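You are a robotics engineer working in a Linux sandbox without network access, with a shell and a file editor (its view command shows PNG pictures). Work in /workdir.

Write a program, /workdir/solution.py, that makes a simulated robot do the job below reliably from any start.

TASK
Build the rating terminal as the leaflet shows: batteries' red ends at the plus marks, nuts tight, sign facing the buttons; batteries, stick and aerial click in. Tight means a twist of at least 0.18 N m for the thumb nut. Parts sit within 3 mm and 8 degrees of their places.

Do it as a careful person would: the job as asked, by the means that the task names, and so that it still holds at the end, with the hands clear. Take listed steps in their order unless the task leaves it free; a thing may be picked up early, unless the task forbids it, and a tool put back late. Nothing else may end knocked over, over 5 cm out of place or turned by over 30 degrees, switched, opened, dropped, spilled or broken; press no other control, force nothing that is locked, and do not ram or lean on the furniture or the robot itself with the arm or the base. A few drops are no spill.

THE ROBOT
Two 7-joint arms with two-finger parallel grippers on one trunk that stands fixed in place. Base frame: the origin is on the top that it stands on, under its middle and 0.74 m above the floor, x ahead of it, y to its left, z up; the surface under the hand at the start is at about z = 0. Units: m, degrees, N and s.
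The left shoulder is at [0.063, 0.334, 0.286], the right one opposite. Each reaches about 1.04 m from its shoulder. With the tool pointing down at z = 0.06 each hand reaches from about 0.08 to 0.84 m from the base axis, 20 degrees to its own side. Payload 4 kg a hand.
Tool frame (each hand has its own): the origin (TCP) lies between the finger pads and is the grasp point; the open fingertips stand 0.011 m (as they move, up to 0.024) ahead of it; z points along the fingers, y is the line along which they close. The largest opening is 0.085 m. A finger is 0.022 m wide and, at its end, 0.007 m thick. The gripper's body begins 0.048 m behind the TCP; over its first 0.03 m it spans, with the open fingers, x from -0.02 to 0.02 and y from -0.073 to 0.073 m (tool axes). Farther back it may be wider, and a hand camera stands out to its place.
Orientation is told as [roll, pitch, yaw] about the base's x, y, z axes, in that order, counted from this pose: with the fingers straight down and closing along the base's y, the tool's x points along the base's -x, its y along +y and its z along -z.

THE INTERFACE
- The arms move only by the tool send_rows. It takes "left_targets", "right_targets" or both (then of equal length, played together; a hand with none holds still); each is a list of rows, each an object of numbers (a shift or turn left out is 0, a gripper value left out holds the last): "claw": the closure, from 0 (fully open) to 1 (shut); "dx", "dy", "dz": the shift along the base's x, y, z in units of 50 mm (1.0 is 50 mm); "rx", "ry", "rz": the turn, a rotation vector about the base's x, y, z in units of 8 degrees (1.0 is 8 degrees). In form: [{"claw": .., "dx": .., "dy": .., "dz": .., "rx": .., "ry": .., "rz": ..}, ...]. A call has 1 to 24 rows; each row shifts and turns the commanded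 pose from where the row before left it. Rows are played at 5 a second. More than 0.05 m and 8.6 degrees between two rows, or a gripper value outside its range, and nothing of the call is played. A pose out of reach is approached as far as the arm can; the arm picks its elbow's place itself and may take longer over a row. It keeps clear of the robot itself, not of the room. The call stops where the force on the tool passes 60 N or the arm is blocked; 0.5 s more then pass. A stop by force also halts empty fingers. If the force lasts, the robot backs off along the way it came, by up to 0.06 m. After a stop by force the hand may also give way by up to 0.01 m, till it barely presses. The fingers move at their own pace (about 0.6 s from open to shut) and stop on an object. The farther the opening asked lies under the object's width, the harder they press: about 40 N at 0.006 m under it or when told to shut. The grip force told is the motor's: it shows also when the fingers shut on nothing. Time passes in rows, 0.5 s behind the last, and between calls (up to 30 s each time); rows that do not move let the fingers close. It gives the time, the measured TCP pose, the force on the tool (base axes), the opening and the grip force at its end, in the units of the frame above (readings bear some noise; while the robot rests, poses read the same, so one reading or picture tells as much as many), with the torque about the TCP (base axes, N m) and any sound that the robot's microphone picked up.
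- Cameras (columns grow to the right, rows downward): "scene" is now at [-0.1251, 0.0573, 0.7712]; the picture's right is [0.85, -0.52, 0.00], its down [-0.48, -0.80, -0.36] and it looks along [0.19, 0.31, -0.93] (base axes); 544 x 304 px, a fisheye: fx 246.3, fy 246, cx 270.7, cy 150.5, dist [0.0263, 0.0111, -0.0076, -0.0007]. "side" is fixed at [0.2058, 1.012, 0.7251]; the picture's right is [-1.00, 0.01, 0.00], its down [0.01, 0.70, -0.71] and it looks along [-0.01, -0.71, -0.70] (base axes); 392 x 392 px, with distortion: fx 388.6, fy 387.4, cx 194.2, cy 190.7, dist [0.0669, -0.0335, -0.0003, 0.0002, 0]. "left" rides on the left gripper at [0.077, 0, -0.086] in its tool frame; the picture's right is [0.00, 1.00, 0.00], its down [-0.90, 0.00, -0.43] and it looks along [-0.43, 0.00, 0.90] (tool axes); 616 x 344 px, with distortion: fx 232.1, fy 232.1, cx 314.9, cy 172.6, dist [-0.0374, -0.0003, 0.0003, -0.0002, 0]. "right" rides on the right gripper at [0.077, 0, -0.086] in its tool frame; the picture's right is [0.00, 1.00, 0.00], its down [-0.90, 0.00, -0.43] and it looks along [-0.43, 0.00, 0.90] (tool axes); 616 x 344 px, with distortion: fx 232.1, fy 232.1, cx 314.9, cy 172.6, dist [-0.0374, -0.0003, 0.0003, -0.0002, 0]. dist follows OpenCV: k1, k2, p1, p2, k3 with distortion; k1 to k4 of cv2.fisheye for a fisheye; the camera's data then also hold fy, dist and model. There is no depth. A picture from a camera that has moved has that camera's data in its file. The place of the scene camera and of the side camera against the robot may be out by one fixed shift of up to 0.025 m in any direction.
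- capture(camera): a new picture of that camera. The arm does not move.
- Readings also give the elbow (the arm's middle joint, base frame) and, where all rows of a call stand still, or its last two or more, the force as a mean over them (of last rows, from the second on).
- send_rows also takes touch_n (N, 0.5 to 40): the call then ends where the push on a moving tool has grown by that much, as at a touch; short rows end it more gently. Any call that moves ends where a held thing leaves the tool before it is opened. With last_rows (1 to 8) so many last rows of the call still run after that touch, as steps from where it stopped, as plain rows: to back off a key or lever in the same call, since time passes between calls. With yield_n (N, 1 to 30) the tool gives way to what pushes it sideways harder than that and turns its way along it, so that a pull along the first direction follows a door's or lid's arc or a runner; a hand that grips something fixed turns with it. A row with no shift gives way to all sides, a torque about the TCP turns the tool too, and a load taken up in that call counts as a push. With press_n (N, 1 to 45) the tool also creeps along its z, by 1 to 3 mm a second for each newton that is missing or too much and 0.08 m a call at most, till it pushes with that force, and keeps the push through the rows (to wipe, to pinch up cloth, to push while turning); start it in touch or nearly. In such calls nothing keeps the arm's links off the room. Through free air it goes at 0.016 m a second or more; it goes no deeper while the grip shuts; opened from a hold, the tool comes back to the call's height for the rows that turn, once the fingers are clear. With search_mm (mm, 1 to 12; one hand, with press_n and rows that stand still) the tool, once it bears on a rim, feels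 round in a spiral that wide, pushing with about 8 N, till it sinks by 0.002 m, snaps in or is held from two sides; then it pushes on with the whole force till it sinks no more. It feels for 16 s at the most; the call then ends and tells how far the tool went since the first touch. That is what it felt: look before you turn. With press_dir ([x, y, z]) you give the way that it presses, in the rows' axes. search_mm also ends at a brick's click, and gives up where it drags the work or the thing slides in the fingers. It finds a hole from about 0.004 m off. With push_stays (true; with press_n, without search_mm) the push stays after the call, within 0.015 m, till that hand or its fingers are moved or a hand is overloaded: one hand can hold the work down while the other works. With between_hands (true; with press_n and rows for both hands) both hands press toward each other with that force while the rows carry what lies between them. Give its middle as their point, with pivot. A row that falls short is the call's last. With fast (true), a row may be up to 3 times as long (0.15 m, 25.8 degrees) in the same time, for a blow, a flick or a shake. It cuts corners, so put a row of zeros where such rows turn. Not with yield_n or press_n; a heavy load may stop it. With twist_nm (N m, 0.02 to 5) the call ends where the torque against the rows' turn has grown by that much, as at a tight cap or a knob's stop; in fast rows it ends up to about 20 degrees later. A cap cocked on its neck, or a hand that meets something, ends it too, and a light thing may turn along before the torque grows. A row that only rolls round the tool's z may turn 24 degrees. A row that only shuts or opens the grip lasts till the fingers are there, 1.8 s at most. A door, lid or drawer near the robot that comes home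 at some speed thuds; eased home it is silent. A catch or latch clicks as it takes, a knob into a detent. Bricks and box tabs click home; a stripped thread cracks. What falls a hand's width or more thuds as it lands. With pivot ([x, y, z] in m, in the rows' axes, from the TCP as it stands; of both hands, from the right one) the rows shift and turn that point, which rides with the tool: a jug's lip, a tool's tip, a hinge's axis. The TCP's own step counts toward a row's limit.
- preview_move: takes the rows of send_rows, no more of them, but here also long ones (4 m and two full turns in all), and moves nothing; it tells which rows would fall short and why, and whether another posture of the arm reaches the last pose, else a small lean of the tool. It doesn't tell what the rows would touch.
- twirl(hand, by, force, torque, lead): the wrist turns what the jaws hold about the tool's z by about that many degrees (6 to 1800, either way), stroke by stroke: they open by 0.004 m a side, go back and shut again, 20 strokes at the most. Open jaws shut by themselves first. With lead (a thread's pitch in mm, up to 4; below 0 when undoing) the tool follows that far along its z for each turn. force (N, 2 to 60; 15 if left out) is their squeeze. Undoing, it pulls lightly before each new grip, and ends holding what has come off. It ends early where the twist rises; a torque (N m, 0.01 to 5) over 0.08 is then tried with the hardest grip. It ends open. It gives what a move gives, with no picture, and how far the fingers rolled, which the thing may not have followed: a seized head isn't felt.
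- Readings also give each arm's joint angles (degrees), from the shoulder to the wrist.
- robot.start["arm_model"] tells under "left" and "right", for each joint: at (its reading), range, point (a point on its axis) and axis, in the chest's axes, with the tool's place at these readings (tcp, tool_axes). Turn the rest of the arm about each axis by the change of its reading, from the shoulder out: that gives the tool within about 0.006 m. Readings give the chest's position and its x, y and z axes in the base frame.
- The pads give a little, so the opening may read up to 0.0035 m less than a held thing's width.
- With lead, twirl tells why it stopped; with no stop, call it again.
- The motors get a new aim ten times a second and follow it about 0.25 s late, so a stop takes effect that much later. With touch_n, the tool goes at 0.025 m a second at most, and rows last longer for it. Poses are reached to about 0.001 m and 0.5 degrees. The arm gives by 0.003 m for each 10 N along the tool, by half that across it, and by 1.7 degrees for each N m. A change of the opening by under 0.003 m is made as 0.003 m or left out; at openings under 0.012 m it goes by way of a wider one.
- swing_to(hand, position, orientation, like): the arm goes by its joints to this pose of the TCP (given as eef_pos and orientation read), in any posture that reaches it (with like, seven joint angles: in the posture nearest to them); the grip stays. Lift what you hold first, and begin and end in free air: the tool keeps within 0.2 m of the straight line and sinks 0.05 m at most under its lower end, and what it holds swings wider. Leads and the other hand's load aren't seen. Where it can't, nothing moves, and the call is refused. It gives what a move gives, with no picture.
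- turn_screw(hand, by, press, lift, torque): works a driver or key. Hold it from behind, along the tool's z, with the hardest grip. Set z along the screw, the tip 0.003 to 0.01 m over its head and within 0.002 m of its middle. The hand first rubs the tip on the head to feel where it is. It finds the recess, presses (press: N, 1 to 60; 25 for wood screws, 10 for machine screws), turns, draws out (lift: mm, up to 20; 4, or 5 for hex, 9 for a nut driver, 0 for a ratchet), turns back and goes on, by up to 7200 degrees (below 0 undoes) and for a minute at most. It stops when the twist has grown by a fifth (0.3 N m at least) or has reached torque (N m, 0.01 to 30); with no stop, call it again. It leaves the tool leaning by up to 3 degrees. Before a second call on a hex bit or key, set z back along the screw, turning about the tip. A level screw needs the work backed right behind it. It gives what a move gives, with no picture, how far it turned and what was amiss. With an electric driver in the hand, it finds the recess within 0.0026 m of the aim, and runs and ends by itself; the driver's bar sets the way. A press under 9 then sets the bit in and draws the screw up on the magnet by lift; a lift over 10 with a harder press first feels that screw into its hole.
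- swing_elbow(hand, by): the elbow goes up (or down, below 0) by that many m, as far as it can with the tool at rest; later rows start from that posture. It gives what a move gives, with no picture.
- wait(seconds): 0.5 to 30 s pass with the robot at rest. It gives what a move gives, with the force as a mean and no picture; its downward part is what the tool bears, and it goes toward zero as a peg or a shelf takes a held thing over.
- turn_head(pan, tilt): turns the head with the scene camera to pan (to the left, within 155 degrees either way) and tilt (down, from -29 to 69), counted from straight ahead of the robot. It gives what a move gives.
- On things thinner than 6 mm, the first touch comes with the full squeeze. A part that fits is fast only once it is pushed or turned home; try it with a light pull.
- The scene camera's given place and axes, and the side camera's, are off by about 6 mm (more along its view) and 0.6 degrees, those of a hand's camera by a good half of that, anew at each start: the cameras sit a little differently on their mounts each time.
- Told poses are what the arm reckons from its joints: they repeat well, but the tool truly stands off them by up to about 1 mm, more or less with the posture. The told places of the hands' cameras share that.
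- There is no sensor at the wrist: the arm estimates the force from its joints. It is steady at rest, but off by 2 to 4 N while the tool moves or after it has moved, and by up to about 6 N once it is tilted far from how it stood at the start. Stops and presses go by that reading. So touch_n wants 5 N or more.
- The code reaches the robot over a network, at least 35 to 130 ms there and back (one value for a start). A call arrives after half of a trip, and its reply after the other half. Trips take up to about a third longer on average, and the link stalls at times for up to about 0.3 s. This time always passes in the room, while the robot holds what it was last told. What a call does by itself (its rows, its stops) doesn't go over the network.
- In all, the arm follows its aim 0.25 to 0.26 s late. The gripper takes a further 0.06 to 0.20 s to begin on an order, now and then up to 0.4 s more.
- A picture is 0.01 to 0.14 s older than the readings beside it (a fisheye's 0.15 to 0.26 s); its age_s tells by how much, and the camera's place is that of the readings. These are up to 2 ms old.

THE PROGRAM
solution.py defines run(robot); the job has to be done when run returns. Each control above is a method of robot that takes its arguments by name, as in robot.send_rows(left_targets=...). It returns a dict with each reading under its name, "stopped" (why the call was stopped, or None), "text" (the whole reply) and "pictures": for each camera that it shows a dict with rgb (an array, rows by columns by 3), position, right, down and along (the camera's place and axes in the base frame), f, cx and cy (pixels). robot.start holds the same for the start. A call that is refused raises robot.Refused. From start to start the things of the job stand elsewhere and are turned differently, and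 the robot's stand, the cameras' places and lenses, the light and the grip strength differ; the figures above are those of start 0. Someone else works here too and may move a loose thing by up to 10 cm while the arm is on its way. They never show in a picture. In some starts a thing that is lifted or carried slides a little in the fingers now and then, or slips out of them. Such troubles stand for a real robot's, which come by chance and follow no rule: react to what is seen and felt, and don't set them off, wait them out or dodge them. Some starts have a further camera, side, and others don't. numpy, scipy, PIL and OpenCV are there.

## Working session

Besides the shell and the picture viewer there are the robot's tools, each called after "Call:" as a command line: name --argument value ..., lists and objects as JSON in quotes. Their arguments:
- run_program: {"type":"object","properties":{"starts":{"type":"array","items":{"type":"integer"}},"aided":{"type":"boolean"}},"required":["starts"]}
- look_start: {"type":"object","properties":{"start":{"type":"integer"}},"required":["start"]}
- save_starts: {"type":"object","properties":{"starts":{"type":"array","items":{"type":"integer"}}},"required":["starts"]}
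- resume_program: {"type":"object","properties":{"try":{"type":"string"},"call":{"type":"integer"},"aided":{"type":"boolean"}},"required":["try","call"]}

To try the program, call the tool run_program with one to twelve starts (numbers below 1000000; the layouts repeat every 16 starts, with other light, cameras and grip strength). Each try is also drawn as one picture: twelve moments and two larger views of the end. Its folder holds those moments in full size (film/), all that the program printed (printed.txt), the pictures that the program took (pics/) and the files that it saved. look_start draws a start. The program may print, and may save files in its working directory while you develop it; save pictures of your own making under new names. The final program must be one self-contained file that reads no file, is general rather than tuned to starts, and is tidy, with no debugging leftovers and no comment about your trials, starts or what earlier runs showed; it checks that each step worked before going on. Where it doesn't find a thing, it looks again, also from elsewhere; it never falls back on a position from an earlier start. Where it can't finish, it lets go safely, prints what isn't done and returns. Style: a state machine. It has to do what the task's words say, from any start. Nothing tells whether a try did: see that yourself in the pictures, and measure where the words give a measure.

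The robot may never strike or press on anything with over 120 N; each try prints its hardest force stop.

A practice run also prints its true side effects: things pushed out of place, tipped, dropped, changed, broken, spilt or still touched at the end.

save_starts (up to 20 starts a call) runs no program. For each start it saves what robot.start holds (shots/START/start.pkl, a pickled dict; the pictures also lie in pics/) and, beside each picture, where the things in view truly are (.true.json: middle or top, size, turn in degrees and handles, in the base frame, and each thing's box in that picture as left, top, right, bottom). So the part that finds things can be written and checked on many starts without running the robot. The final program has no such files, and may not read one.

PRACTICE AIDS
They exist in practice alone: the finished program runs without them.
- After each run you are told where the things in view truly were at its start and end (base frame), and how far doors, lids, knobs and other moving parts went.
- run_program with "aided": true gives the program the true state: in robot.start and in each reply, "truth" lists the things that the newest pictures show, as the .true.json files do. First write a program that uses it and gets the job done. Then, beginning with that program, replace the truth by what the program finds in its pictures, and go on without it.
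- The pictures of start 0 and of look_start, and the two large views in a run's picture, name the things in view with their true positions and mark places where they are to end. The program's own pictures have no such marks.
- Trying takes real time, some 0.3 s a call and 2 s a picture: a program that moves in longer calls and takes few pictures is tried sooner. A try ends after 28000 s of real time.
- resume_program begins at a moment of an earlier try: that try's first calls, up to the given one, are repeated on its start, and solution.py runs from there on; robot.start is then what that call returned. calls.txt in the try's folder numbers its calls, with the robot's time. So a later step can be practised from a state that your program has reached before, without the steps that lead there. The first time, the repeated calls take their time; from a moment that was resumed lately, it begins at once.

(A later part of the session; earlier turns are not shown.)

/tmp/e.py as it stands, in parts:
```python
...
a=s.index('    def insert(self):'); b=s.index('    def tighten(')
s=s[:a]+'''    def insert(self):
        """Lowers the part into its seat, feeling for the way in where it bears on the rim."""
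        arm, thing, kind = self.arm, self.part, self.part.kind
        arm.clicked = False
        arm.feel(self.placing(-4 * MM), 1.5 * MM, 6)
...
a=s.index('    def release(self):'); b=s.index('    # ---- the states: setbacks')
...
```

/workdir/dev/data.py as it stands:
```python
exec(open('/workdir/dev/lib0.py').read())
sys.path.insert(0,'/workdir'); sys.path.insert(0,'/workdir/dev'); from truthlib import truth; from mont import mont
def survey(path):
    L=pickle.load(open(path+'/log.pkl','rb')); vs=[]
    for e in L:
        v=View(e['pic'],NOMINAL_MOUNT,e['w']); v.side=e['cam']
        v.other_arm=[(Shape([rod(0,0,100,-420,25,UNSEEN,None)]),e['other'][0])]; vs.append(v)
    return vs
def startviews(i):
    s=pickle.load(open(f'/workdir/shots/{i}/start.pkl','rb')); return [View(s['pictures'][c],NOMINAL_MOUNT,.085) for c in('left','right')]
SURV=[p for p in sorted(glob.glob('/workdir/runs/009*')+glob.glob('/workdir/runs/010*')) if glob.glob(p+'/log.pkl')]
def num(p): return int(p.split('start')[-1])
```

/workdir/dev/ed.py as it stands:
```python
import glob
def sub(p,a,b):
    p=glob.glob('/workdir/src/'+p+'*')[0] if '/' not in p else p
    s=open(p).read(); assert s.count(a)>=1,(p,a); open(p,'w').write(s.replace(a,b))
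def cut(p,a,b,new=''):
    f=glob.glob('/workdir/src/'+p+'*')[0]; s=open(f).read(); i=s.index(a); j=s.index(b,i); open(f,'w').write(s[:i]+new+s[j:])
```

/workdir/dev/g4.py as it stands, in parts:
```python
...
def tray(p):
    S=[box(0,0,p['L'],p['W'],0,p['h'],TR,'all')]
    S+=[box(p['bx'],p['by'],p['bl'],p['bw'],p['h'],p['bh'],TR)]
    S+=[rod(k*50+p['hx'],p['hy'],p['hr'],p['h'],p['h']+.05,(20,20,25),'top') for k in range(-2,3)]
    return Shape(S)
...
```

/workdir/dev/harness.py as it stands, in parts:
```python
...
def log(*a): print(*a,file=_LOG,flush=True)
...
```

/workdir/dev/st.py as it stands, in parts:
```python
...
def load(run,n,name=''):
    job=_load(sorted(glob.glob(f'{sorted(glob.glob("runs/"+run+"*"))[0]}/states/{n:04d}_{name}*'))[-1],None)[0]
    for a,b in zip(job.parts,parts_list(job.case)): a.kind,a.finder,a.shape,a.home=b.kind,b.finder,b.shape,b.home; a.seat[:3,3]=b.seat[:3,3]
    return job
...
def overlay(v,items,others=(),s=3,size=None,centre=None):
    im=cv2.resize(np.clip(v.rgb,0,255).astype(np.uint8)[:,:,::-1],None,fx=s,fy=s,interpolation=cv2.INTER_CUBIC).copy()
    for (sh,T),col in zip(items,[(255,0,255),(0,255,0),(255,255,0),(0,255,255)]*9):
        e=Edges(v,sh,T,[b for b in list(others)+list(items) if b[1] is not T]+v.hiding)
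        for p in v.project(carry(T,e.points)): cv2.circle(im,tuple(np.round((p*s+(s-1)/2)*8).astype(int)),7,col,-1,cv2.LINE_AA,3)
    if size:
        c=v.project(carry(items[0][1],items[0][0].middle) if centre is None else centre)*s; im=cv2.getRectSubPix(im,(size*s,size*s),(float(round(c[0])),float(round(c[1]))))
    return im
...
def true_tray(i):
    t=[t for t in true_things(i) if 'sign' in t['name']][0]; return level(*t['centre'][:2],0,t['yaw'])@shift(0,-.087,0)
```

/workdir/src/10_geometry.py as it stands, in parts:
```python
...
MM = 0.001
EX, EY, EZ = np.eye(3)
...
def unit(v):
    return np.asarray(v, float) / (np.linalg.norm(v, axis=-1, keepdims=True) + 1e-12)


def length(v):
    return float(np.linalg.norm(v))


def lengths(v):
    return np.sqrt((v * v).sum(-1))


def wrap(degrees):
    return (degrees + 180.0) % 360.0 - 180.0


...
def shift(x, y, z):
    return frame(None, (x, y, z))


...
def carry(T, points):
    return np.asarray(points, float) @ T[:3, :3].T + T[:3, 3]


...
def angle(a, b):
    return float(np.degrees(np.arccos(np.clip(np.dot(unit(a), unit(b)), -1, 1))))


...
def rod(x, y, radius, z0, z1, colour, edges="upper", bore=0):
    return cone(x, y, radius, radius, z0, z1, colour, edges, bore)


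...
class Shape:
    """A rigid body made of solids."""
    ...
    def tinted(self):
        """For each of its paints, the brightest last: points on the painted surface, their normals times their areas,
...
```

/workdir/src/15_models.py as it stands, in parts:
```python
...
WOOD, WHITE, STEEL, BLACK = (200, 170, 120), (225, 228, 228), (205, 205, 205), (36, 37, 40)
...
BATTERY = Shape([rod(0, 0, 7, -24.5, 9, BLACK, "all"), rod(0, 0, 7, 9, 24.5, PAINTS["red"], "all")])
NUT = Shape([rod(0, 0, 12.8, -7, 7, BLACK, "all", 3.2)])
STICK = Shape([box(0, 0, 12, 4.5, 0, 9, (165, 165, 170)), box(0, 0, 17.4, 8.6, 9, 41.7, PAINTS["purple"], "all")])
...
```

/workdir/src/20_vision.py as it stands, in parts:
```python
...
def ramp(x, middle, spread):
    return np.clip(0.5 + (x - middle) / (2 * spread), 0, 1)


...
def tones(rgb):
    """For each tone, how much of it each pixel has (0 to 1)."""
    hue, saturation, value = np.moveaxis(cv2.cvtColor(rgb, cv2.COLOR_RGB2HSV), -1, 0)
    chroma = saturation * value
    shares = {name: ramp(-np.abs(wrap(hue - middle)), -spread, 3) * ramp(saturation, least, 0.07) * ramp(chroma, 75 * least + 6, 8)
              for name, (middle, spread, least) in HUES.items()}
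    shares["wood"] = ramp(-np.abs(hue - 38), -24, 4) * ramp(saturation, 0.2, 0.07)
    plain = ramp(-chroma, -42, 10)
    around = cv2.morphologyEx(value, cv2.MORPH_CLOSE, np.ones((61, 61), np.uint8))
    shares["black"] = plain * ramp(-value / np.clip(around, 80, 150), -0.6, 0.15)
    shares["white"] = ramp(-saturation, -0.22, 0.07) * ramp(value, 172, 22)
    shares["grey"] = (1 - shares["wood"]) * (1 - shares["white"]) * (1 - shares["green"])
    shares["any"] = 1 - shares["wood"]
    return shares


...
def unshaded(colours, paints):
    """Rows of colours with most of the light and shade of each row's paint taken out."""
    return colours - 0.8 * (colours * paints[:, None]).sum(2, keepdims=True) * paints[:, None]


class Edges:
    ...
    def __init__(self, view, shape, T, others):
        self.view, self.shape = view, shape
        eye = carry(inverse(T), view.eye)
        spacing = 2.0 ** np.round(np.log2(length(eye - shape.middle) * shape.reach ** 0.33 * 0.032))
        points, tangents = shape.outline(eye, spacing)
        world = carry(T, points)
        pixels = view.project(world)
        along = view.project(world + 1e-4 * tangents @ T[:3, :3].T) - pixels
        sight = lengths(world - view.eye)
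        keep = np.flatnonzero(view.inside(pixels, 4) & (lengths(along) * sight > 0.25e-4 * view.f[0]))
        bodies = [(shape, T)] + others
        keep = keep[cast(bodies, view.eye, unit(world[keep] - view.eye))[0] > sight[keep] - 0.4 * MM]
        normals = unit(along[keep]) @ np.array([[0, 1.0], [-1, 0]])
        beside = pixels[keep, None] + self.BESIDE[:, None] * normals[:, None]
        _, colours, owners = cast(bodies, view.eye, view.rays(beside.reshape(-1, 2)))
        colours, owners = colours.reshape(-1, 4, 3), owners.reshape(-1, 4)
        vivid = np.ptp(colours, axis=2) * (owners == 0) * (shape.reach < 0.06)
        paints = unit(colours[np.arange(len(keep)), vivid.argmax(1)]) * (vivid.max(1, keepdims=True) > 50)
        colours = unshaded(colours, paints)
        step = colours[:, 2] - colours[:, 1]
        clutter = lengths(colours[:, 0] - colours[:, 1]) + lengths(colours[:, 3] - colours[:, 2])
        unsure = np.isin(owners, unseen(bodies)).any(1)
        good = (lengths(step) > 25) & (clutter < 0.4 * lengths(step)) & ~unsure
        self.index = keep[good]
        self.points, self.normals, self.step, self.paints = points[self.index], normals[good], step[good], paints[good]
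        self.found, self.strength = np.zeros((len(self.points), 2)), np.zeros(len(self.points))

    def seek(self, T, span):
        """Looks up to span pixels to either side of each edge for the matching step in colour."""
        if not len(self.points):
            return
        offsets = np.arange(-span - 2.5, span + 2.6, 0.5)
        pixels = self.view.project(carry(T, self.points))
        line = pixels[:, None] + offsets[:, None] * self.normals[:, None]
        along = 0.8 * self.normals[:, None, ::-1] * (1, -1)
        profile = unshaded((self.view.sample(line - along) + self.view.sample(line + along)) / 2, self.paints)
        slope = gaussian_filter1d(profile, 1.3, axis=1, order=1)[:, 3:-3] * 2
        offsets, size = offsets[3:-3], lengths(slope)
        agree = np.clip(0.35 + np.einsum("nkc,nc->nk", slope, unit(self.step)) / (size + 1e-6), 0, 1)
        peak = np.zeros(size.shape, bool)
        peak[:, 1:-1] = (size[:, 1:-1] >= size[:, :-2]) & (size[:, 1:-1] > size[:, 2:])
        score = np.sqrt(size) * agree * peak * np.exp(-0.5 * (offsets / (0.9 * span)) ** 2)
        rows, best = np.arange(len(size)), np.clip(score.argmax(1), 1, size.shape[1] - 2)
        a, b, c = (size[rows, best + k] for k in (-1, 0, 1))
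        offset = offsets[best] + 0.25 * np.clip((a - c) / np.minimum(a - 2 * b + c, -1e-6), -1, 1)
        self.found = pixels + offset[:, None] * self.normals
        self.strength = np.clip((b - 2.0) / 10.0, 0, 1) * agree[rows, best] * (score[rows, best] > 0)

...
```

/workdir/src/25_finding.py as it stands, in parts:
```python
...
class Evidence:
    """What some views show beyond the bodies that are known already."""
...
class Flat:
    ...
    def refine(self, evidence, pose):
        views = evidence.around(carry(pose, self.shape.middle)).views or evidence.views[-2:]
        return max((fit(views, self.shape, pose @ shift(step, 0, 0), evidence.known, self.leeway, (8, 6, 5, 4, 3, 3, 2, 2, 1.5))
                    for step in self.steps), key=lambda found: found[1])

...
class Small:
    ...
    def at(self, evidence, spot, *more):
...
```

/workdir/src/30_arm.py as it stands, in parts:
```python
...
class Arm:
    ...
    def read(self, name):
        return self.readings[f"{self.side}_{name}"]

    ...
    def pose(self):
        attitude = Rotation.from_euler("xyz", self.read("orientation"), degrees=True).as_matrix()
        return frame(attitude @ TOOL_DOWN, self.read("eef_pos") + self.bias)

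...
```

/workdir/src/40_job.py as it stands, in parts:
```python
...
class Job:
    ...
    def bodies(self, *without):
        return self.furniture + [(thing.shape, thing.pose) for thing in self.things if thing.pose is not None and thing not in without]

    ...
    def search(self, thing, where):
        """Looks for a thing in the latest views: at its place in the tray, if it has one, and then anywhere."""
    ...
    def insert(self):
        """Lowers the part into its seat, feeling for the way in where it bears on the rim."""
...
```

View /tmp/a.png

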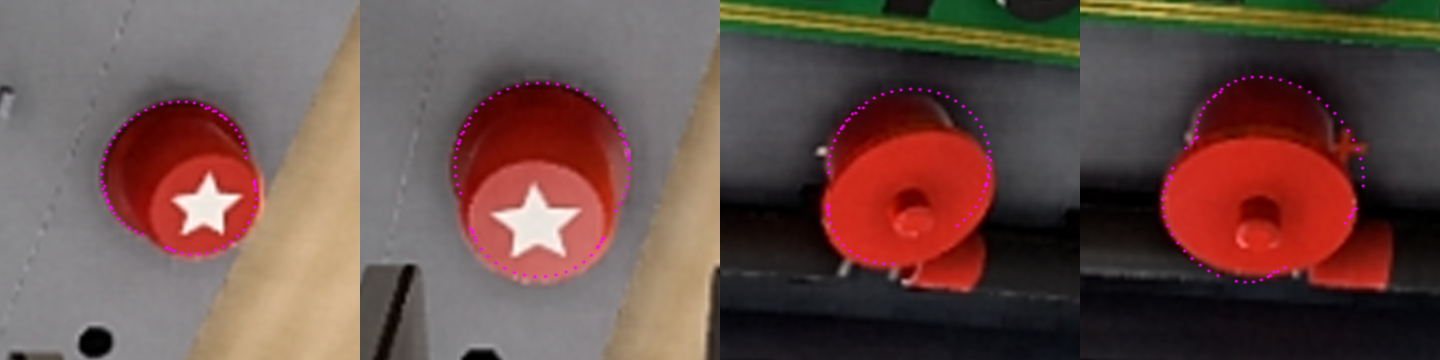

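```bash
cd /workdir; cp -r src /tmp/src_bak3; cat > dev/fb.py <<'E'
# finder benchmark on the saved pick states: fb.py name-pattern run-glob...
import sys; A=sys.argv[:]
exec(open('/workdir/dev/st.py').read())
import re
res=collections.defaultdict(list)
for g in A[2:]:
  for d in sorted(glob.glob('runs/'+g)):
    run=os.path.basename(d)
    for l in open(d+'/log.txt'):
        m=re.match(r'\[(\d+) t=.*\] pick +\[(.*?)\] tip(\d+) \| (.*?) \[(.*?)\] t(\d+)',l)
        if not m or not re.search(A[1],m[4]): continue
        c=(np.array(m[2].split(),float)+np.array(m[5].split(),float))*MM
        job=load(run,int(m[1]),'pick'); t=job.part
        if length(c-t.centre)>.03: continue
        job.tray.pose=true_tray(int(run.split('start')[1]))@shift(0,0,0); job.tray.pose[2,3]=0
        if run=='030_start6' and 'nut' in t.name: continue
        ev=Evidence(job.views,job.bodies(t)); rng=np.random.default_rng(int(m[1]))
        if isinstance(t.finder,Small): T,q=t.finder.at(ev,carry(t.pose,t.shape.tinted[-1][1].mean(0))+rng.normal(size=3)*(.002,.002,0))
        else: T,q=t.finder.refine(ev,t.pose)
        if T is None: print(run,m[1],t.name,'NONE'); continue
        e=(carry(T,t.shape.middle)-c)*1e3; tip=angle(T[:3,2],EZ); bad=length(e[:2])>2.8 or abs(e[2])>2.2 or ('battery' not in t.name and abs(tip-int(m[6]))>8)
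        res[t.name.split()[-1]].append(np.r_[e,q])
        if bad or q<.55: print(run,m[1],t.name,e.round(1),round(tip),'true',m[6],round(q,2),flush=True)
for k,v in res.items(): v=np.array(v); print(k,len(v),'mean',v.mean(0),'sd',v.std(0),'minq',v[:,3].min().round(2))
E
export OMP_NUM_THREADS=1 OPENBLAS_NUM_THREADS=1; time (python dev/fb.py button '030_start*' '029_start1[25]' > /tmp/b1.txt & python dev/fb.py 'nut|batt|stick|aerial|sign|board|plate' '030_start*' '029_start1[25]' > /tmp/b2.txt; wait); cat /tmp/b1.txt /tmp/b2.txt
```

```text
030_start2 362 teal button [-0.6 -1.7 -0.5] 0 true 0 0.43
030_start4 296 yellow button [ 1.  -2.5 -1.2] 10 true 0 0.52
030_start6 448 red button [ 0.7  0.1 -0.9] 27 true 180 0.73
030_start6 562 red button [-0.3  2.1 -1. ] 0 true 101 0.49
030_start6 625 yellow button [ 2.  -2.4 -0.1] 27 true 0 0.49
030_start7 355 orange button [1.4 2.  0.1] 27 true 26 0.4
030_start7 386 yellow button [ 0.7 -1.1  0.3] 0 true 0 0.55
029_start12 494 green button [ 0.5 -1.5 -9.9] 27 true 0 0.37
029_start15 493 yellow button [ 0.8 -3.4 -0.5] 0 true 0 0.48
button 56 mean [ 0.44 -0.3  -0.52  0.78] sd [0.73 1.12 1.34 0.15] minq 0.37
030_start5 91 battery [ 1.1 -1.9 -0.1] 90 true 0 0.53
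030_start7 168 battery [-2.2 -2.1  6.6] 107 true 27 0.65
030_start7 580 thumb nut [2.5 0.3 0.1] 0 true 0 0.53
029_start15 340 battery [-2.  -1.7 -2.8] 90 true 90 0.64
029_start15 665 face plate [ 0.4 -1.6 -2.6] 0 true 0 0.96
029_start15 794 thumb nut [ 2.1 -2.2  0.2] 0 true 0 0.72
029_start15 902 sign [-0.6 -2.5 -4.3] 1 true 0 0.74
battery 39 mean [ 0.67 -0.22 -0.23  0.75] sd [1.   0.94 1.23 0.08] minq 0.53
board 13 mean [ 0.43 -0.13 -1.48  0.83] sd [0.61 0.82 0.38 0.03] minq 0.78
plate 21 mean [ 0.51 -0.05 -0.78  0.94] sd [0.46 1.08 0.53 0.03] minq 0.88
nut 12 mean [ 0.95 -0.19 -0.14  0.81] sd [0.77 0.91 0.26 0.11] minq 0.53
stick 4 mean [ 0.45  0.17 -0.58  0.81] sd [0.65 0.89 0.37 0.05] minq 0.73
aerial 4 mean [ 0.08 -0.8  -0.9   0.89] sd [0.91 0.83 0.09 0.04] minq 0.82
sign 3 mean [ 0.37 -1.62 -1.53  0.79] sd [0.97 0.73 1.94 0.05] minq 0.74
real	0m42.631s
user	1m11.909s
sys	0m1.331s
```

```bash
cd /workdir; cat > dev/fv.py <<'E'
# view the finder's result at pick states: fv.py run n run n ...
import sys; A=sys.argv[:]
exec(open('/workdir/dev/st.py').read())
ims=[]
for run,n in zip(A[1::2],A[2::2]):
    job=load(run,int(n),'pick'); t=job.part; job.tray.pose=true_tray(int(run.split('start')[1])); ev=Evidence(job.views,job.bodies(t))
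    T,q=t.finder.at(ev,carry(t.pose,t.shape.tinted[-1][1].mean(0)))
    ims.append(np.vstack([overlay(v,[(t.shape,T)],job.bodies(t),s=4,size=76) for v in (job.views*2)[:2]]))
cv2.imwrite('/tmp/a.png',np.hstack(ims))
E
python dev/fv.py 030_start2 362 030_start4 296 030_start6 562 030_start6 625 030_start7 355 029_start12 494
```

```text
(no output)
```

View /tmp/a.png

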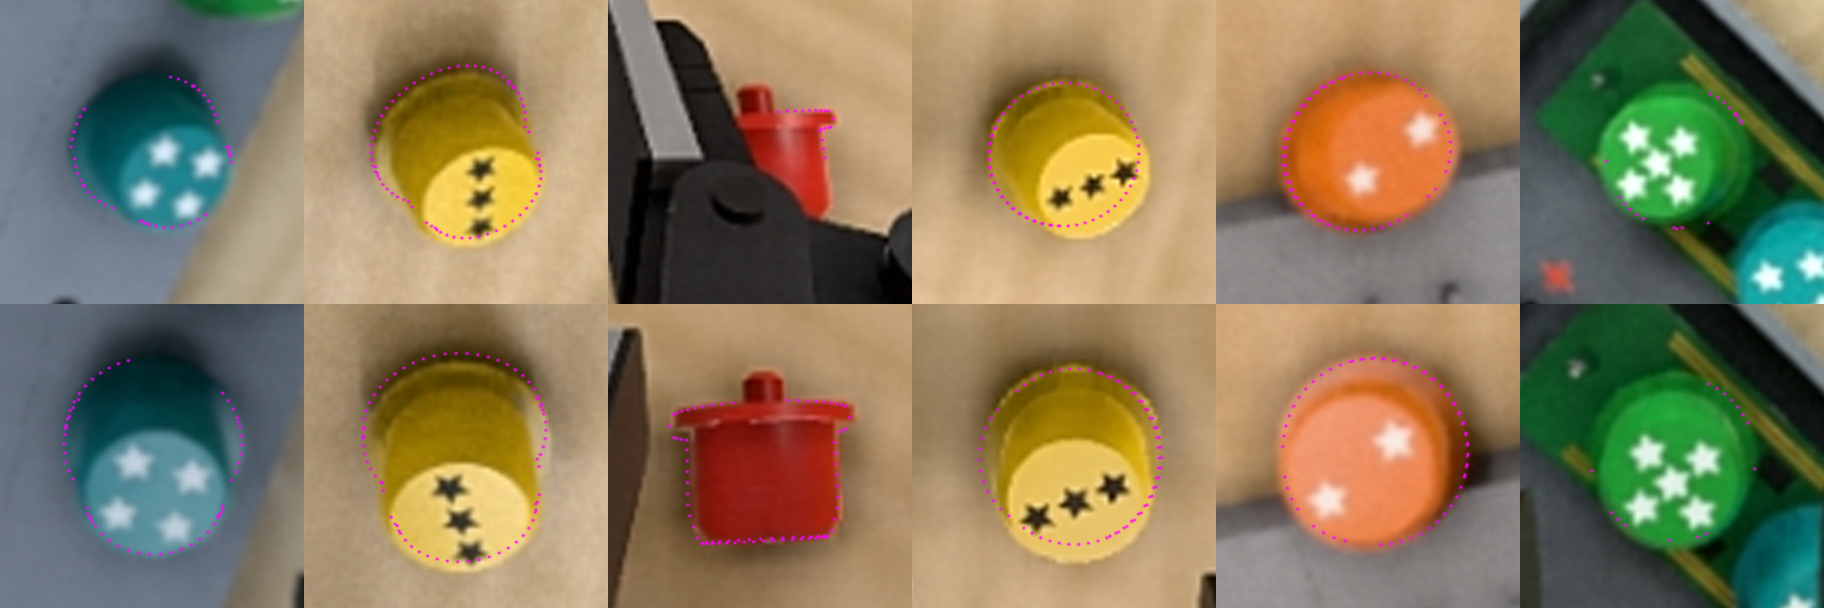

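```bash
cd /workdir; python - <<'E'
import sys; sys.path.insert(0,'dev')
from ed import *
sub('20','''    shares = {name: ramp(-np.abs(wrap(hue - middle)), -spread, 3) * ramp(saturation, least, 0.07) * ramp(chroma, 75 * least + 6, 8)''',
'''    despite_sheen = saturation + np.maximum(chroma - 95, 0) / 250
    shares = {name: ramp(-np.abs(wrap(hue - middle)), -spread, 3) * ramp(despite_sheen, least, 0.07) * ramp(chroma, 75 * least + 6, 8)''')
sub('20','''        vivid = np.ptp(colours, axis=2) * (owners == 0) * (shape.reach < 0.06)
        paints = unit(colours[np.arange(len(keep)), vivid.argmax(1)]) * (vivid.max(1, keepdims=True) > 50)
        colours = unshaded(colours, paints)
''','''        own = (owners == 0) & (shape.reach < 0.06)
        crease = own.all(1) & (lengths(unit(colours[:, 1]) - unit(colours[:, 2])) < 1e-3)
        vivid = np.ptp(colours, axis=2) * own * ~crease[:, None]
        paints = unit(colours[np.arange(len(keep)), vivid.argmax(1)]) * (vivid.max(1, keepdims=True) > 50)
        colours = unshaded(colours, paints)
        colours[crease] *= 250 / lengths(colours[crease]).max(1)[:, None, None]
''')
sub('20','''        self.found, self.strength =''','''        self.crease = crease[good, None]
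        self.found, self.strength =''')
sub('20','''        peak = np.zeros(size.shape, bool)''','''        agree = np.where(self.crease, 1.0, agree)
        peak = np.zeros(size.shape, bool)''')
sub('20','''        score = np.sqrt(size) * agree * peak''','''        score = np.sqrt(np.where(self.crease, np.minimum(size, 12), size)) * agree * peak''')
sub('15','''NUT = Shape([rod(0, 0, 12.8, -7, 7, BLACK, "all", 3.2)])''','''NUT = Shape([rod(0, 0, 12.8, -2.2, 7, BLACK, "all", 3.2), rod(0, 0, 7, -7, -2.2, BLACK, "all", 3.2)])''')
E
cat > dev/fb.sh <<'E'
export OMP_NUM_THREADS=1 OPENBLAS_NUM_THREADS=1; cd /workdir; R=${R:-"030_start* 029_start12"}; set -f
python dev/fb.py button $R > /tmp/b1.txt & python dev/fb.py "${1:-nut|batt|stick|aerial|sign}" $R > /tmp/b2.txt; wait; cat /tmp/b1.txt /tmp/b2.txt
E
bash dev/fb.sh
```

```text
030_start2 362 teal button [-0.6 -1.7 -0.4] 0 true 0 0.48
030_start4 296 yellow button [ 1.2 -3.  -0. ] 0 true 0 0.63
030_start4 333 teal button [1.9 5.4 6.1] 27 true 0 0.66
030_start5 441 teal button [1.4 0.9 4.5] 0 true 26 0.61
030_start6 448 red button [ 0.7  0.3 -0.8] 27 true 180 0.69
030_start6 562 red button [-0.1  2.  -1. ] 0 true 101 0.49
029_start12 494 green button [ 1.1 -1.4 -9.9] 27 true 0 0.34
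button 50 mean [ 0.4  -0.09 -0.17  0.8 ] sd [0.71 1.29 1.79 0.12] minq 0.34
030_start3 423 thumb nut [ 1.7 -1.4  1.3] 20 true 0 0.78
030_start5 91 battery [ -1.8  -5.7 -12. ] 90 true 0 0.68
030_start7 580 thumb nut [2.5 0.3 0.2] 0 true 0 0.53
battery 36 mean [ 0.74 -0.08 -0.68  0.76] sd [0.91 1.22 1.94 0.07] minq 0.62
nut 10 mean [ 0.93 -0.02 -0.11  0.87] sd [0.79 0.65 0.55 0.12] minq 0.53
stick 3 mean [ 0.64  0.73 -0.4   0.84] sd [0.66 0.32 0.3  0.01] minq 0.83
aerial 3 mean [ 0.51 -0.42 -0.65  0.89] sd [0.47 0.19 0.23 0.  ] minq 0.89
sign 2 mean [ 0.88 -1.16 -0.24  0.82] sd [0.85 0.47 0.05 0.04] minq 0.78
```

```bash
cd /workdir; wc -l src/*.py dev/*; ls
```

```text
      15 src/00_head.py
     333 src/10_geometry.py
     122 src/15_models.py
     276 src/20_vision.py
     271 src/25_finding.py
     315 src/30_arm.py
     206 src/35_parts.py
     598 src/40_job.py
   62049 dev/L004.pkl
      42 dev/ba.py
      44 dev/base.py
       7 dev/c1.py
       1 dev/cal0.pkl
      12 dev/calb.py
      10 dev/case0.pkl
      24 dev/d1.py
       6 dev/d2.py
      12 dev/data.py
      29 dev/dims.py
      33 dev/e1.py
      28 dev/e2.py
      21 dev/e3.py
      18 dev/e4.py
       6 dev/ed.py
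      24 dev/fb.py
       2 dev/fb.sh
       9 dev/fv.py
      13 dev/g1.py
      28 dev/g2.py
      36 dev/g3.py
      40 dev/g4.py
      12 dev/g5.py
      33 dev/g6.py
       9 dev/g7.py
      12 dev/g8.py
     114 dev/harness.py
       4 dev/l1.py
       3 dev/lg.sh
      22 dev/lib0.py
       7 dev/mk.sh
       5 dev/mm.sh
      75 dev/mock.py
      16 dev/mont.py
      27 dev/p1.py
      14 dev/p2.py
       5 dev/plate0.pkl
      10 dev/pp.py
      26 dev/r1.py
       3 dev/sb.sh
      51 dev/st.py
       8 dev/t1.py
      19 dev/w1.py
      53 dev/x.py
   65158 total
dev
pics
runs
shots
solution.py
src
start0
truthlib.py
v
```

```bash
cd /workdir; cat src/40_job.py | sed -n 1,420p
```

```text
# --------------------------------------------------------------------------- the job

PATIENCE = 10  # setbacks allowed for one part
DETOUR = 7.0  # what putting a part down on the way costs, in the measure of a grasp's cost
ASKEW = slack((1.2, 0.4, 2), (1, 2, 2))  # how far a part may sit from where the fingers took it
SETTLED = slack((2, 2, 2), (2, 2, 3))
THREAD_TURNS, THREAD_PITCH, TIGHT = 6, 1.0, 0.18  # turns, mm a turn, N m


class Job:
    """The state machine: each state is a method that does one step and gives the next state."""

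    def __init__(self, robot):
        self.robot = robot
        readings = dict(robot.start)
        self.left, self.right = self.arms = [Arm(robot, readings, side) for side in ("left", "right")]
        self.case, self.tray = Thing("case", CASE_FINDER), Thing("tray", TRAY_FINDER)
        self.parts = parts_list(self.case)
        self.things = [self.tray, self.case] + self.parts
        self.table = np.ones(GRID.shape[:2], bool)
        self.right_end = min(-0.39, self.right.pose[1, 3] - 0.085, self.right.read("elbow")[1] - 0.06)
        self.leaflet, self.rest = None, []
        self.views, self.arm, self.failed = [], self.right, None
        self.part = self.move = self.goal = self.held = None
        self.misfits = 0

    # ---- what is where

    @property
    def furniture(self):
        return [(TRUNK, np.eye(4)), (WALL, shift(0, self.right_end, 0))] + ([] if self.leaflet is None else [(LEAFLET, self.leaflet)])

    def bodies(self, *without):
        return self.furniture + [(thing.shape, thing.pose) for thing in self.things if thing.pose is not None and thing not in without]

    def other(self, arm):
        return self.right if arm is self.left else self.left

    def seat(self, thing):
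        return self.case.pose @ thing.seat

    def set_case(self, pose):
        self.case.pose = level(*pose[:2, 3], 0, yaw_of(pose))
        for thing in self.parts:
            if thing.fitted:
                thing.pose = self.seat(thing)

    def see_table(self):
        """Moves the wall on the right back as far as the latest views show the table."""
        right_end, left_end = table_ends(Evidence(self.views, self.furniture[:1]))
        self.right_end = min(self.right_end, right_end)
        self.table = (GRID[..., 1] > self.right_end + 0.01) & (GRID[..., 1] < left_end - 0.01)

    def on_seat(self, thing):
        """Whether a part that is not yet fitted stands in or on its seat."""
        offset = thing.centre - carry(self.seat(thing), thing.shape.middle)
        return length(offset[:2]) < 4 * MM and offset[2] < thing.kind.depth + 2 * MM

    def unfastened(self):
        """The small parts that only rest in their seats and have not been inspected since they were fitted."""
        return [thing for thing in self.parts if thing.fitted and isinstance(thing.finder, Small)
                and not (thing.inspected or thing.kind.clicks or thing.kind.screws)]

    def accept(self, thing):
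        thing.fitted, thing.inspected, thing.pose, self.failed = True, False, self.seat(thing), None
        return self.choose

    def look(self):
        view = self.arm.look()
        view.side, view.other_arm = self.arm.side, self.other(self.arm).bodies
        return view

    def search(self, thing, where):
        """Looks for a thing in the latest views: at its place in the tray, if it has one, and then anywhere."""
        evidence = Evidence(self.views, self.bodies(thing))
        if thing.home is not None and self.tray.pose is not None:
            home = self.tray.pose @ thing.home
            pose, merit = thing.finder.confirm(evidence.around(carry(home, thing.shape.middle)), [(home, 1)])
            if merit > 0.35:
                return pose
        return thing.finder.find(evidence, where)

    def relocate(self, thing):
        """Finds a loose part again in the latest views, where it was or near there."""
        thing.last_seen = thing.centre
        thing.pose = thing.finder.near(Evidence(self.views, self.bodies(thing)), thing.pose)
        if thing.pose is None:
            thing.pose = self.search(thing, self.table & (lengths(GRID[..., :2] - thing.last_seen[:2]) < 0.14 + thing.shape.reach))

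    def spare_room(self, pose):
        """How much room a hand has to spare for turning the present nut, with the case at this pose."""
        stud = shift(*(pose @ self.part.seat)[:2, 3], 0)
        spans = np.array([arm.postures([pointing(stud[:3, 3] + 0.068 * EZ, 0)])[0] for arm in self.arms])
        reach = np.minimum(spans - 0.245, 0.722 - spans).max()
        return reach if reach < 0 else clearance([stud], TURNING_HAND, self.furniture, reach)

    def holding(self):
        width = self.move.hold.width
        return max(width - 4 * MM, 1.2 * MM) < self.arm.width < width + 7 * MM

    def see_held(self, view, leeway):
        """Measures how the part sits in the fingers."""
        if not self.holding():
            raise Setback(f"the {self.part.name} is not in the hand")
        pinch = view.tool @ shift(0, 0, fingertip(self.arm.width) - 6 * MM)
        pose, quality = refit([view], self.part.shape, view.tool @ self.held, self.bodies(self.part), leeway, pinch)
        if quality > 0.25:
            self.held = inverse(view.tool) @ pose

    def in_place(self, thing):
        """Whether the latest views show a part at its seat."""
        seat = self.see_case(self.views, thing.guide, self.bodies(thing.guide)) @ thing.seat
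        pose, quality = refit(self.views, thing.shape, seat, self.bodies(thing), SETTLED)
        if thing.kind is SIGN_KIND:
            pose = thing.finder.righted(Evidence(self.views, self.bodies(thing)), pose)
        seen, meant = carry(pose, thing.shape.corners), carry(seat, thing.shape.corners)
        foot = meant[:, 2] < meant[:, 2].min() + 0.025
        return quality > 0.55 and lengths(seen - meant)[foot].max() < 2.8 * MM and apart(pose, seat)[1] < 7

    def checked(self, thing):
        """Whether the latest views, or else closer ones, show a part at its seat."""
        if self.views and self.in_place(thing):
            return True
        self.look_over(thing.centre, 0.13)
        return bool(self.views) and self.in_place(thing)

    def see_case(self, views, guide, others):
        """Measures where the case is, by the guide; gives its pose as these views have it."""
        pose, quality = refit(views, guide.shape, guide.pose, others, slack((3, 3, 0.5), (0.2, 0.2, 1.5)))
        if quality < 0.4:
            self.case.last_seen = self.case.centre
            raise Setback("the case is not where it was")
        pose = pose if guide is self.case else pose @ inverse(guide.seat)
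        self.set_case(pose)
        return pose

    # ---- moving about

    def parking(self, arm):
        return pointing((0.24, 0.66, 0.33), 240) if arm is self.left else pointing((0.46, max(-0.36, self.right_end + 0.26), 0.33), 190)

    def park(self, arm):
        self.arm = arm
        if apart(arm.aim, self.parking(arm))[0] > 0.02:
            self.go(self.parking(arm))

    def use(self, arm):
        """Makes an arm the one at work, and takes the other out of its way."""
        self.park(self.other(arm))
        self.arm = arm

    def go(self, goal, onward=()):
        """Takes the hand to the goal with what it holds."""
        load, carried = np.zeros((0, 4)), []
        if self.held is not None:
            load, carried = self.part.shape.balls(12 * MM), [self.part]
            load[:, :3] = carry(self.held, load[:, :3])
        arm, bodies = self.arm, self.bodies(*carried) + self.other(self.arm).bodies
        try:
            arm.travel(goal, bodies, load, onward)
        except NoWay:
            if np.abs(arm.read("joint angles"))[[2, 4]].max() < 60:
                raise
            arm.untangle(self.parking(arm))
            arm.travel(goal, bodies, load, onward)

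    def go_to_any(self, poses):
        """Takes the hand to the first of the poses that it reaches with ease; tells whether there was one."""
        strains, balls = self.arm.strain(poses), hand_balls(round(self.arm.width, 3))
        easiest = (poses[k] for k in np.argsort(strains.round(1), kind="stable") if strains[k] < np.inf)
        for pose in itertools.islice((pose for pose in easiest if clearance([pose], balls, self.bodies(), 0.02) >= 0.02), 4):
            with contextlib.suppress(NoWay):
                self.go(pose)
                return True
        return False

    def view_from(self, point, far, bearing):
        """A picture of a point, with the hand about that far from it and turned by about bearing from the arm's line."""
        away = unit((point - self.arm.shoulder) * (1, 1, 0))
        yaw = np.degrees(np.arctan2(away[1], away[0])) + 180 + bearing
        poses = [moved(pointing(point, yaw + turned, pitch) @ shift(0.02, 0, -far - more), out * away)
                 for turned in (0, 30, -30) for more in (0, 0.04) for pitch in (0, -15, 15) for out in (0, -0.05, 0.05, -0.1, 0.1)]
        return [self.look()] if self.go_to_any(poses) else []

    def look_over(self, point, far):
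        """Two pictures of a point from different sides."""
        if self.held is None:
            poses = [pointing(point + far * EZ, yaw) for yaw in range(0, 360, 45)]
            self.use(min(self.arms, key=lambda arm: min(arm.strain(poses).min(), 9) + 0.5 * (arm is not self.arm)))
        twist = np.random.uniform(-30, 30)
        self.views = [view for bearing in (-45, 45) for view in self.view_from(point, far, bearing + twist)]

    def look_everywhere(self, stray):
        """Pictures of the whole table from both hands; the places they are taken from stray by up to that much."""
        self.views = []
        for arm, places in ((self.right, [(0.33, 0.06), (0.2, -0.02), (0.33, -0.12), (0.33, -0.34)]),
                            (self.left, [(0.33, 0.66), (0.33, 0.45), (0.33, 0.24), (0.18, 0.16)])):
            self.use(arm)
            arm.grip(FULL_OPENING)
            for place in places:
                if arm is self.right and self.part is None:
                    self.see_table()
                x, y = np.array(place) + np.random.uniform(-stray, stray, 2)
                spot, yaw = (x, max(y, self.right_end + 0.26), 0.3), 180 + np.random.uniform(-stray, stray) * 700
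                if self.go_to_any([pointing(spot, yaw, pitch) for pitch in (12, 0, 25)][:3 if stray else 1]):
                    self.views.append(self.look())

    def placing(self, height):
        """The tool's pose that has the held part that high above its goal."""
        return moved(self.goal @ self.move.place.spin @ inverse(self.held), height * EZ)

    def short(self):
        """How far the held part stands above its goal."""
        return self.arm.pose[2, 3] - self.placing(0)[2, 3]

    def plan(self):
        """The part's next move: to its seat, or to a place from where that is easier."""
        thing = self.part
        bodies, whim = self.bodies(thing), 0.7 * thing.tries
        kind, arms, source = thing.kind, self.arms, None
        if self.held is None:
            source = Grasps(kind, thing.pose, arms, bodies, whim, self.on_seat(thing))
        else:
            kind, arms = dataclasses.replace(kind, holds=[Hold(inverse(self.held), self.move.hold.width, 0)]), [self.arm]
        move = best_move(source, Grasps(kind, self.seat(thing), arms, bodies, whim, True)) if self.misfits < 3 else None
        limit = np.inf if move is None else move.cost - DETOUR
        if limit > 1:
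            target = Grasps(thing.kind, self.seat(thing), self.arms, bodies, whim, True)
            for pose in resting_places(kind, bodies + self.rest, self.table, thing.centre):
                first = best_move(source, Grasps(kind, pose, arms, bodies, whim), limit)
                if first is not None:
                    second = best_move(Grasps(thing.kind, pose, self.arms, bodies, whim), target, limit - first.cost)
                    cost = first.cost + (second.cost if second else 100 - angle(pose[:3, 2], thing.pose[:3, 2]) / 3)
                    if cost < limit:
                        move, limit = first, cost
        if move is None:
            if self.held is None:
                thing.lose()
            raise Setback(f"no grasp takes the {thing.name} further")
        return move

    def plan_drag(self):
        """The move of the face plate that takes the case to where the present nut can be turned."""
        plate, whim = self.part.guide, 0.7 * self.part.tries
        others = self.bodies(self.case, *(thing for thing in self.parts if thing.fitted))
        source = Grasps(PLATE_KIND, plate.pose, self.arms, others, whim)
        for room in (0.02, 0.01):
            for goal in itertools.islice(drags(self.case.pose, others + self.rest, lambda pose: self.spare_room(pose) > room), 20):
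                move = best_move(source, Grasps(PLATE_KIND, goal @ plate.seat, self.arms, others, whim), 8)
                if move is not None:
                    return move
        raise Setback("there is no room to turn the thumb nut")

    def reach_for(self, tool, name):
        """Takes the open fingers down around a thing from above."""
        self.go(backed(tool, HOVER), [tool])
        self.arm.line(backed(tool, 0.035))
        if self.arm.feel(tool, 5 * MM, 9) and apart(self.arm.pose, tool)[0] > 2 * MM:
            raise Setback(f"the fingers met something on the way to the {name}")

    # ---- the states: getting to know the table

    def rise(self):
        for arm in self.arms:
            x, _, z = arm.pose[:3, 3]
            arm.line(moved(arm.aim, (min(0, 0.42 - x), 0, 0.34 - z)), 0.045)
        return self.survey

    def survey(self):
        """Finds the table's ends, the large things and the leaflet."""
        self.look_everywhere(0.05 * bool(self.case.tries))
        self.see_table()
        large = [thing for thing in self.things if isinstance(thing.finder, Flat)]
        for thing in large:
            thing.pose = self.search(thing, self.table)
        if self.leaflet is None:
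            self.leaflet = find_leaflet(Evidence(self.views, self.bodies()), self.table)
        for thing in large:
            if thing.pose is None and (thing is self.case or not self.case.tries):
                raise Setback(f"the {thing.name} was not found")
        return self.calibrate

    def calibrate(self):
        """Finds how each camera sits on its hand, from views of the case all round."""
        for arm in self.arms:
            self.use(arm)
            views = []
            for bearing, opening in ((-120, 0.085), (-40, 0.03), (40, 0.06), (120, 0.015)):
                arm.grip(opening)
                views += self.view_from(self.case.pose[:3, 3], 0.14, bearing)
            if len(views) < 2:
                raise Setback("the case could not be viewed")
            arm.mount, pose, quality = calibrate(views, CASE, self.case.pose, self.furniture)
            if quality < 0.6:
                raise Setback(f"the {arm.side} camera's place was not found")
            if arm is self.left:
                self.set_case(pose)
            arm.offset = arm.offset + self.case.pose[:3, 3] - pose[:3, 3]
            for view in self.views + views:
                if view.side == arm.side:
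                    view.mount, view.offset = arm.mount, arm.offset
        self.read_marks(views)
        return self.find_parts

    def read_marks(self, views):
        """Turns each battery's seat so that its red end lies at the bay's plus mark."""
        spots = np.array([(x, y, 0) for x in range(-3, 4) for y in range(-3, 4)]) * MM
        for battery in self.parts[:len(BAYS)]:
            redness = 0
            for side, view in itertools.product(SIDES, views):
                pixels = view.project(carry(self.case.pose, spots + (battery.seat[0, 3] + side * MARK_X * MM, MARK_Y * MM, FLOOR * MM)))
                colours = view.sample(pixels[None])[0]
                redness += side * np.clip(colours[:, 0] - colours[:, 1], 0, None) @ view.inside(pixels, 1)
            battery.seat = frame(turn(EY, np.copysign(90, redness))[:3, :3], battery.seat[:3, 3])

    def find_parts(self):
        for thing in self.things:
            if isinstance(thing.finder, Flat) and thing.pose is not None and thing is not self.case:
                thing.pose = thing.finder.refine(Evidence(self.views, self.bodies(thing)), thing.pose)[0]
        board, plate = (thing.pose for thing in self.parts if isinstance(thing.finder, Flat))
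        if board is not None and plate is not None:
            self.rest = [(PLATE_REST, board @ turn(EZ, 180 * ((inverse(board) @ plate)[1, 3] < 0)))]
        for thing in sorted(self.parts, key=lambda thing: (thing.home is None, "button" not in thing.name)):
            if thing.pose is None:
                thing.pose = self.search(thing, self.table)
        return self.choose

    # ---- the states: one part after the other

    def choose(self):
        self.part = next((thing for thing in self.parts if not thing.fitted), None)
        self.misfits = 0
        if self.part is None:
            return self.inspect if self.unfastened() else self.finish
        if self.part.tries > PATIENCE:
            return self.finish
        if self.part.kind.screws and self.spare_room(self.case.pose) < 0.006:
            return self.drag_case
        if self.part.kind is PLATE_KIND and self.unfastened():
            return self.inspect
        return self.seek if self.part.pose is None else self.approach

    def drag_case(self):
        """Drags the case by the block on its face plate to where a hand can stand upright over the next stud."""
        plate, (arm, hold, grasp, _, goal, _) = self.part.guide, self.plan_drag()
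        self.part.tries += 1
        self.use(arm)
        arm.grip(grasp.opening)
        self.go(backed(grasp.tool, HOVER), [grasp.tool, goal @ hold.tool])
        self.see_case([self.look()], plate, self.bodies(plate))
        self.reach_for(plate.pose @ hold.tool, plate.name)
        arm.grip(0)
        arm.play([pose @ hold.tool for pose in between(plate.pose, goal, 5 * MM, 2)], touch_n=25)
        self.set_case(arm.pose @ inverse(plate.seat @ hold.tool))
        arm.grip(grasp.opening)
        arm.line(backed(arm.aim, HOVER), 0.02)
        self.see_case([self.look()] + self.view_from(plate.centre, 0.14, 0), plate, self.bodies(plate))
        return self.choose

    def seek(self):
        """Looks for a part that is missing: around where it was, and failing that all over the table."""
        thing = self.part
        spot, thing.last_seen = thing.last_seen, None
        if spot is None:
            self.look_everywhere(0.05)
        else:
            self.look_over(spot * (1, 1, 0), 0.22)
        thing.pose = self.search(thing, self.table) if self.views else None
        if thing.pose is None:
            raise Setback(f"the {thing.name} was not found")
        return self.approach

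    def approach(self):
        """Looks at the part from beside and from above its grasp, until the grasp holds good."""
        thing, self.move = self.part, self.plan()
        for _ in range(3):
            grasp, centre = self.move.pick, thing.centre
            self.use(self.move.arm)
            self.arm.grip(max(grasp.opening, 0.04))
            asides = [backed(grasp.tool, 0.1) @ shift(x, side * y, 0) for x, y in ((0, 0.08), (-0.03, 0.05)) for side in SIDES]
            self.views = [self.look()] if self.go_to_any(asides) else []
            self.go(backed(grasp.tool, HOVER))
            self.views.append(self.look())
            for other in self.parts:
                if other is thing or (thing.tries and not other.fitted and other.pose is not None and length(other.centre - centre) < 0.1):
                    self.relocate(other)
            if thing.pose is None:
                return self.seek
            self.move = self.plan()
            if length(thing.centre - centre) < 0.02 and self.move.arm is self.arm:
                break
        if self.on_seat(thing) and angle(thing.pose[:3, 2], self.seat(thing)[:3, 2]) < 12:
            if thing.kind.clicks and not isinstance(self.failed, Stuck):
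                return self.push_home
            if not (thing.kind.clicks or thing.kind.screws) and self.in_place(thing):
                return self.accept(thing)
        return self.pick

    def pick(self):
        thing, grasp = self.part, self.move.pick
        self.use(self.move.arm)
        arm = self.arm
        arm.grip(grasp.opening)
        self.reach_for(grasp.tool, thing.name)
        if thing.kind.screws and self.on_seat(thing):
            self.unscrew()
        arm.grip(0)
        self.held = inverse(self.move.hold.tool)
        self.see_held(self.look(), slack((2.5, 0.4, 0.5), (1, 1, 2)))
        arm.line(moved(arm.aim, 0.02 * EZ), 7 * MM)
        arm.line(moved(arm.aim, 0.03 * EZ))
        return self.bring

    def unscrew(self):
        for _ in range(5):
            self.arm.twirl(-900, THREAD_PITCH, 0.7)
            if self.holding():
                return
```

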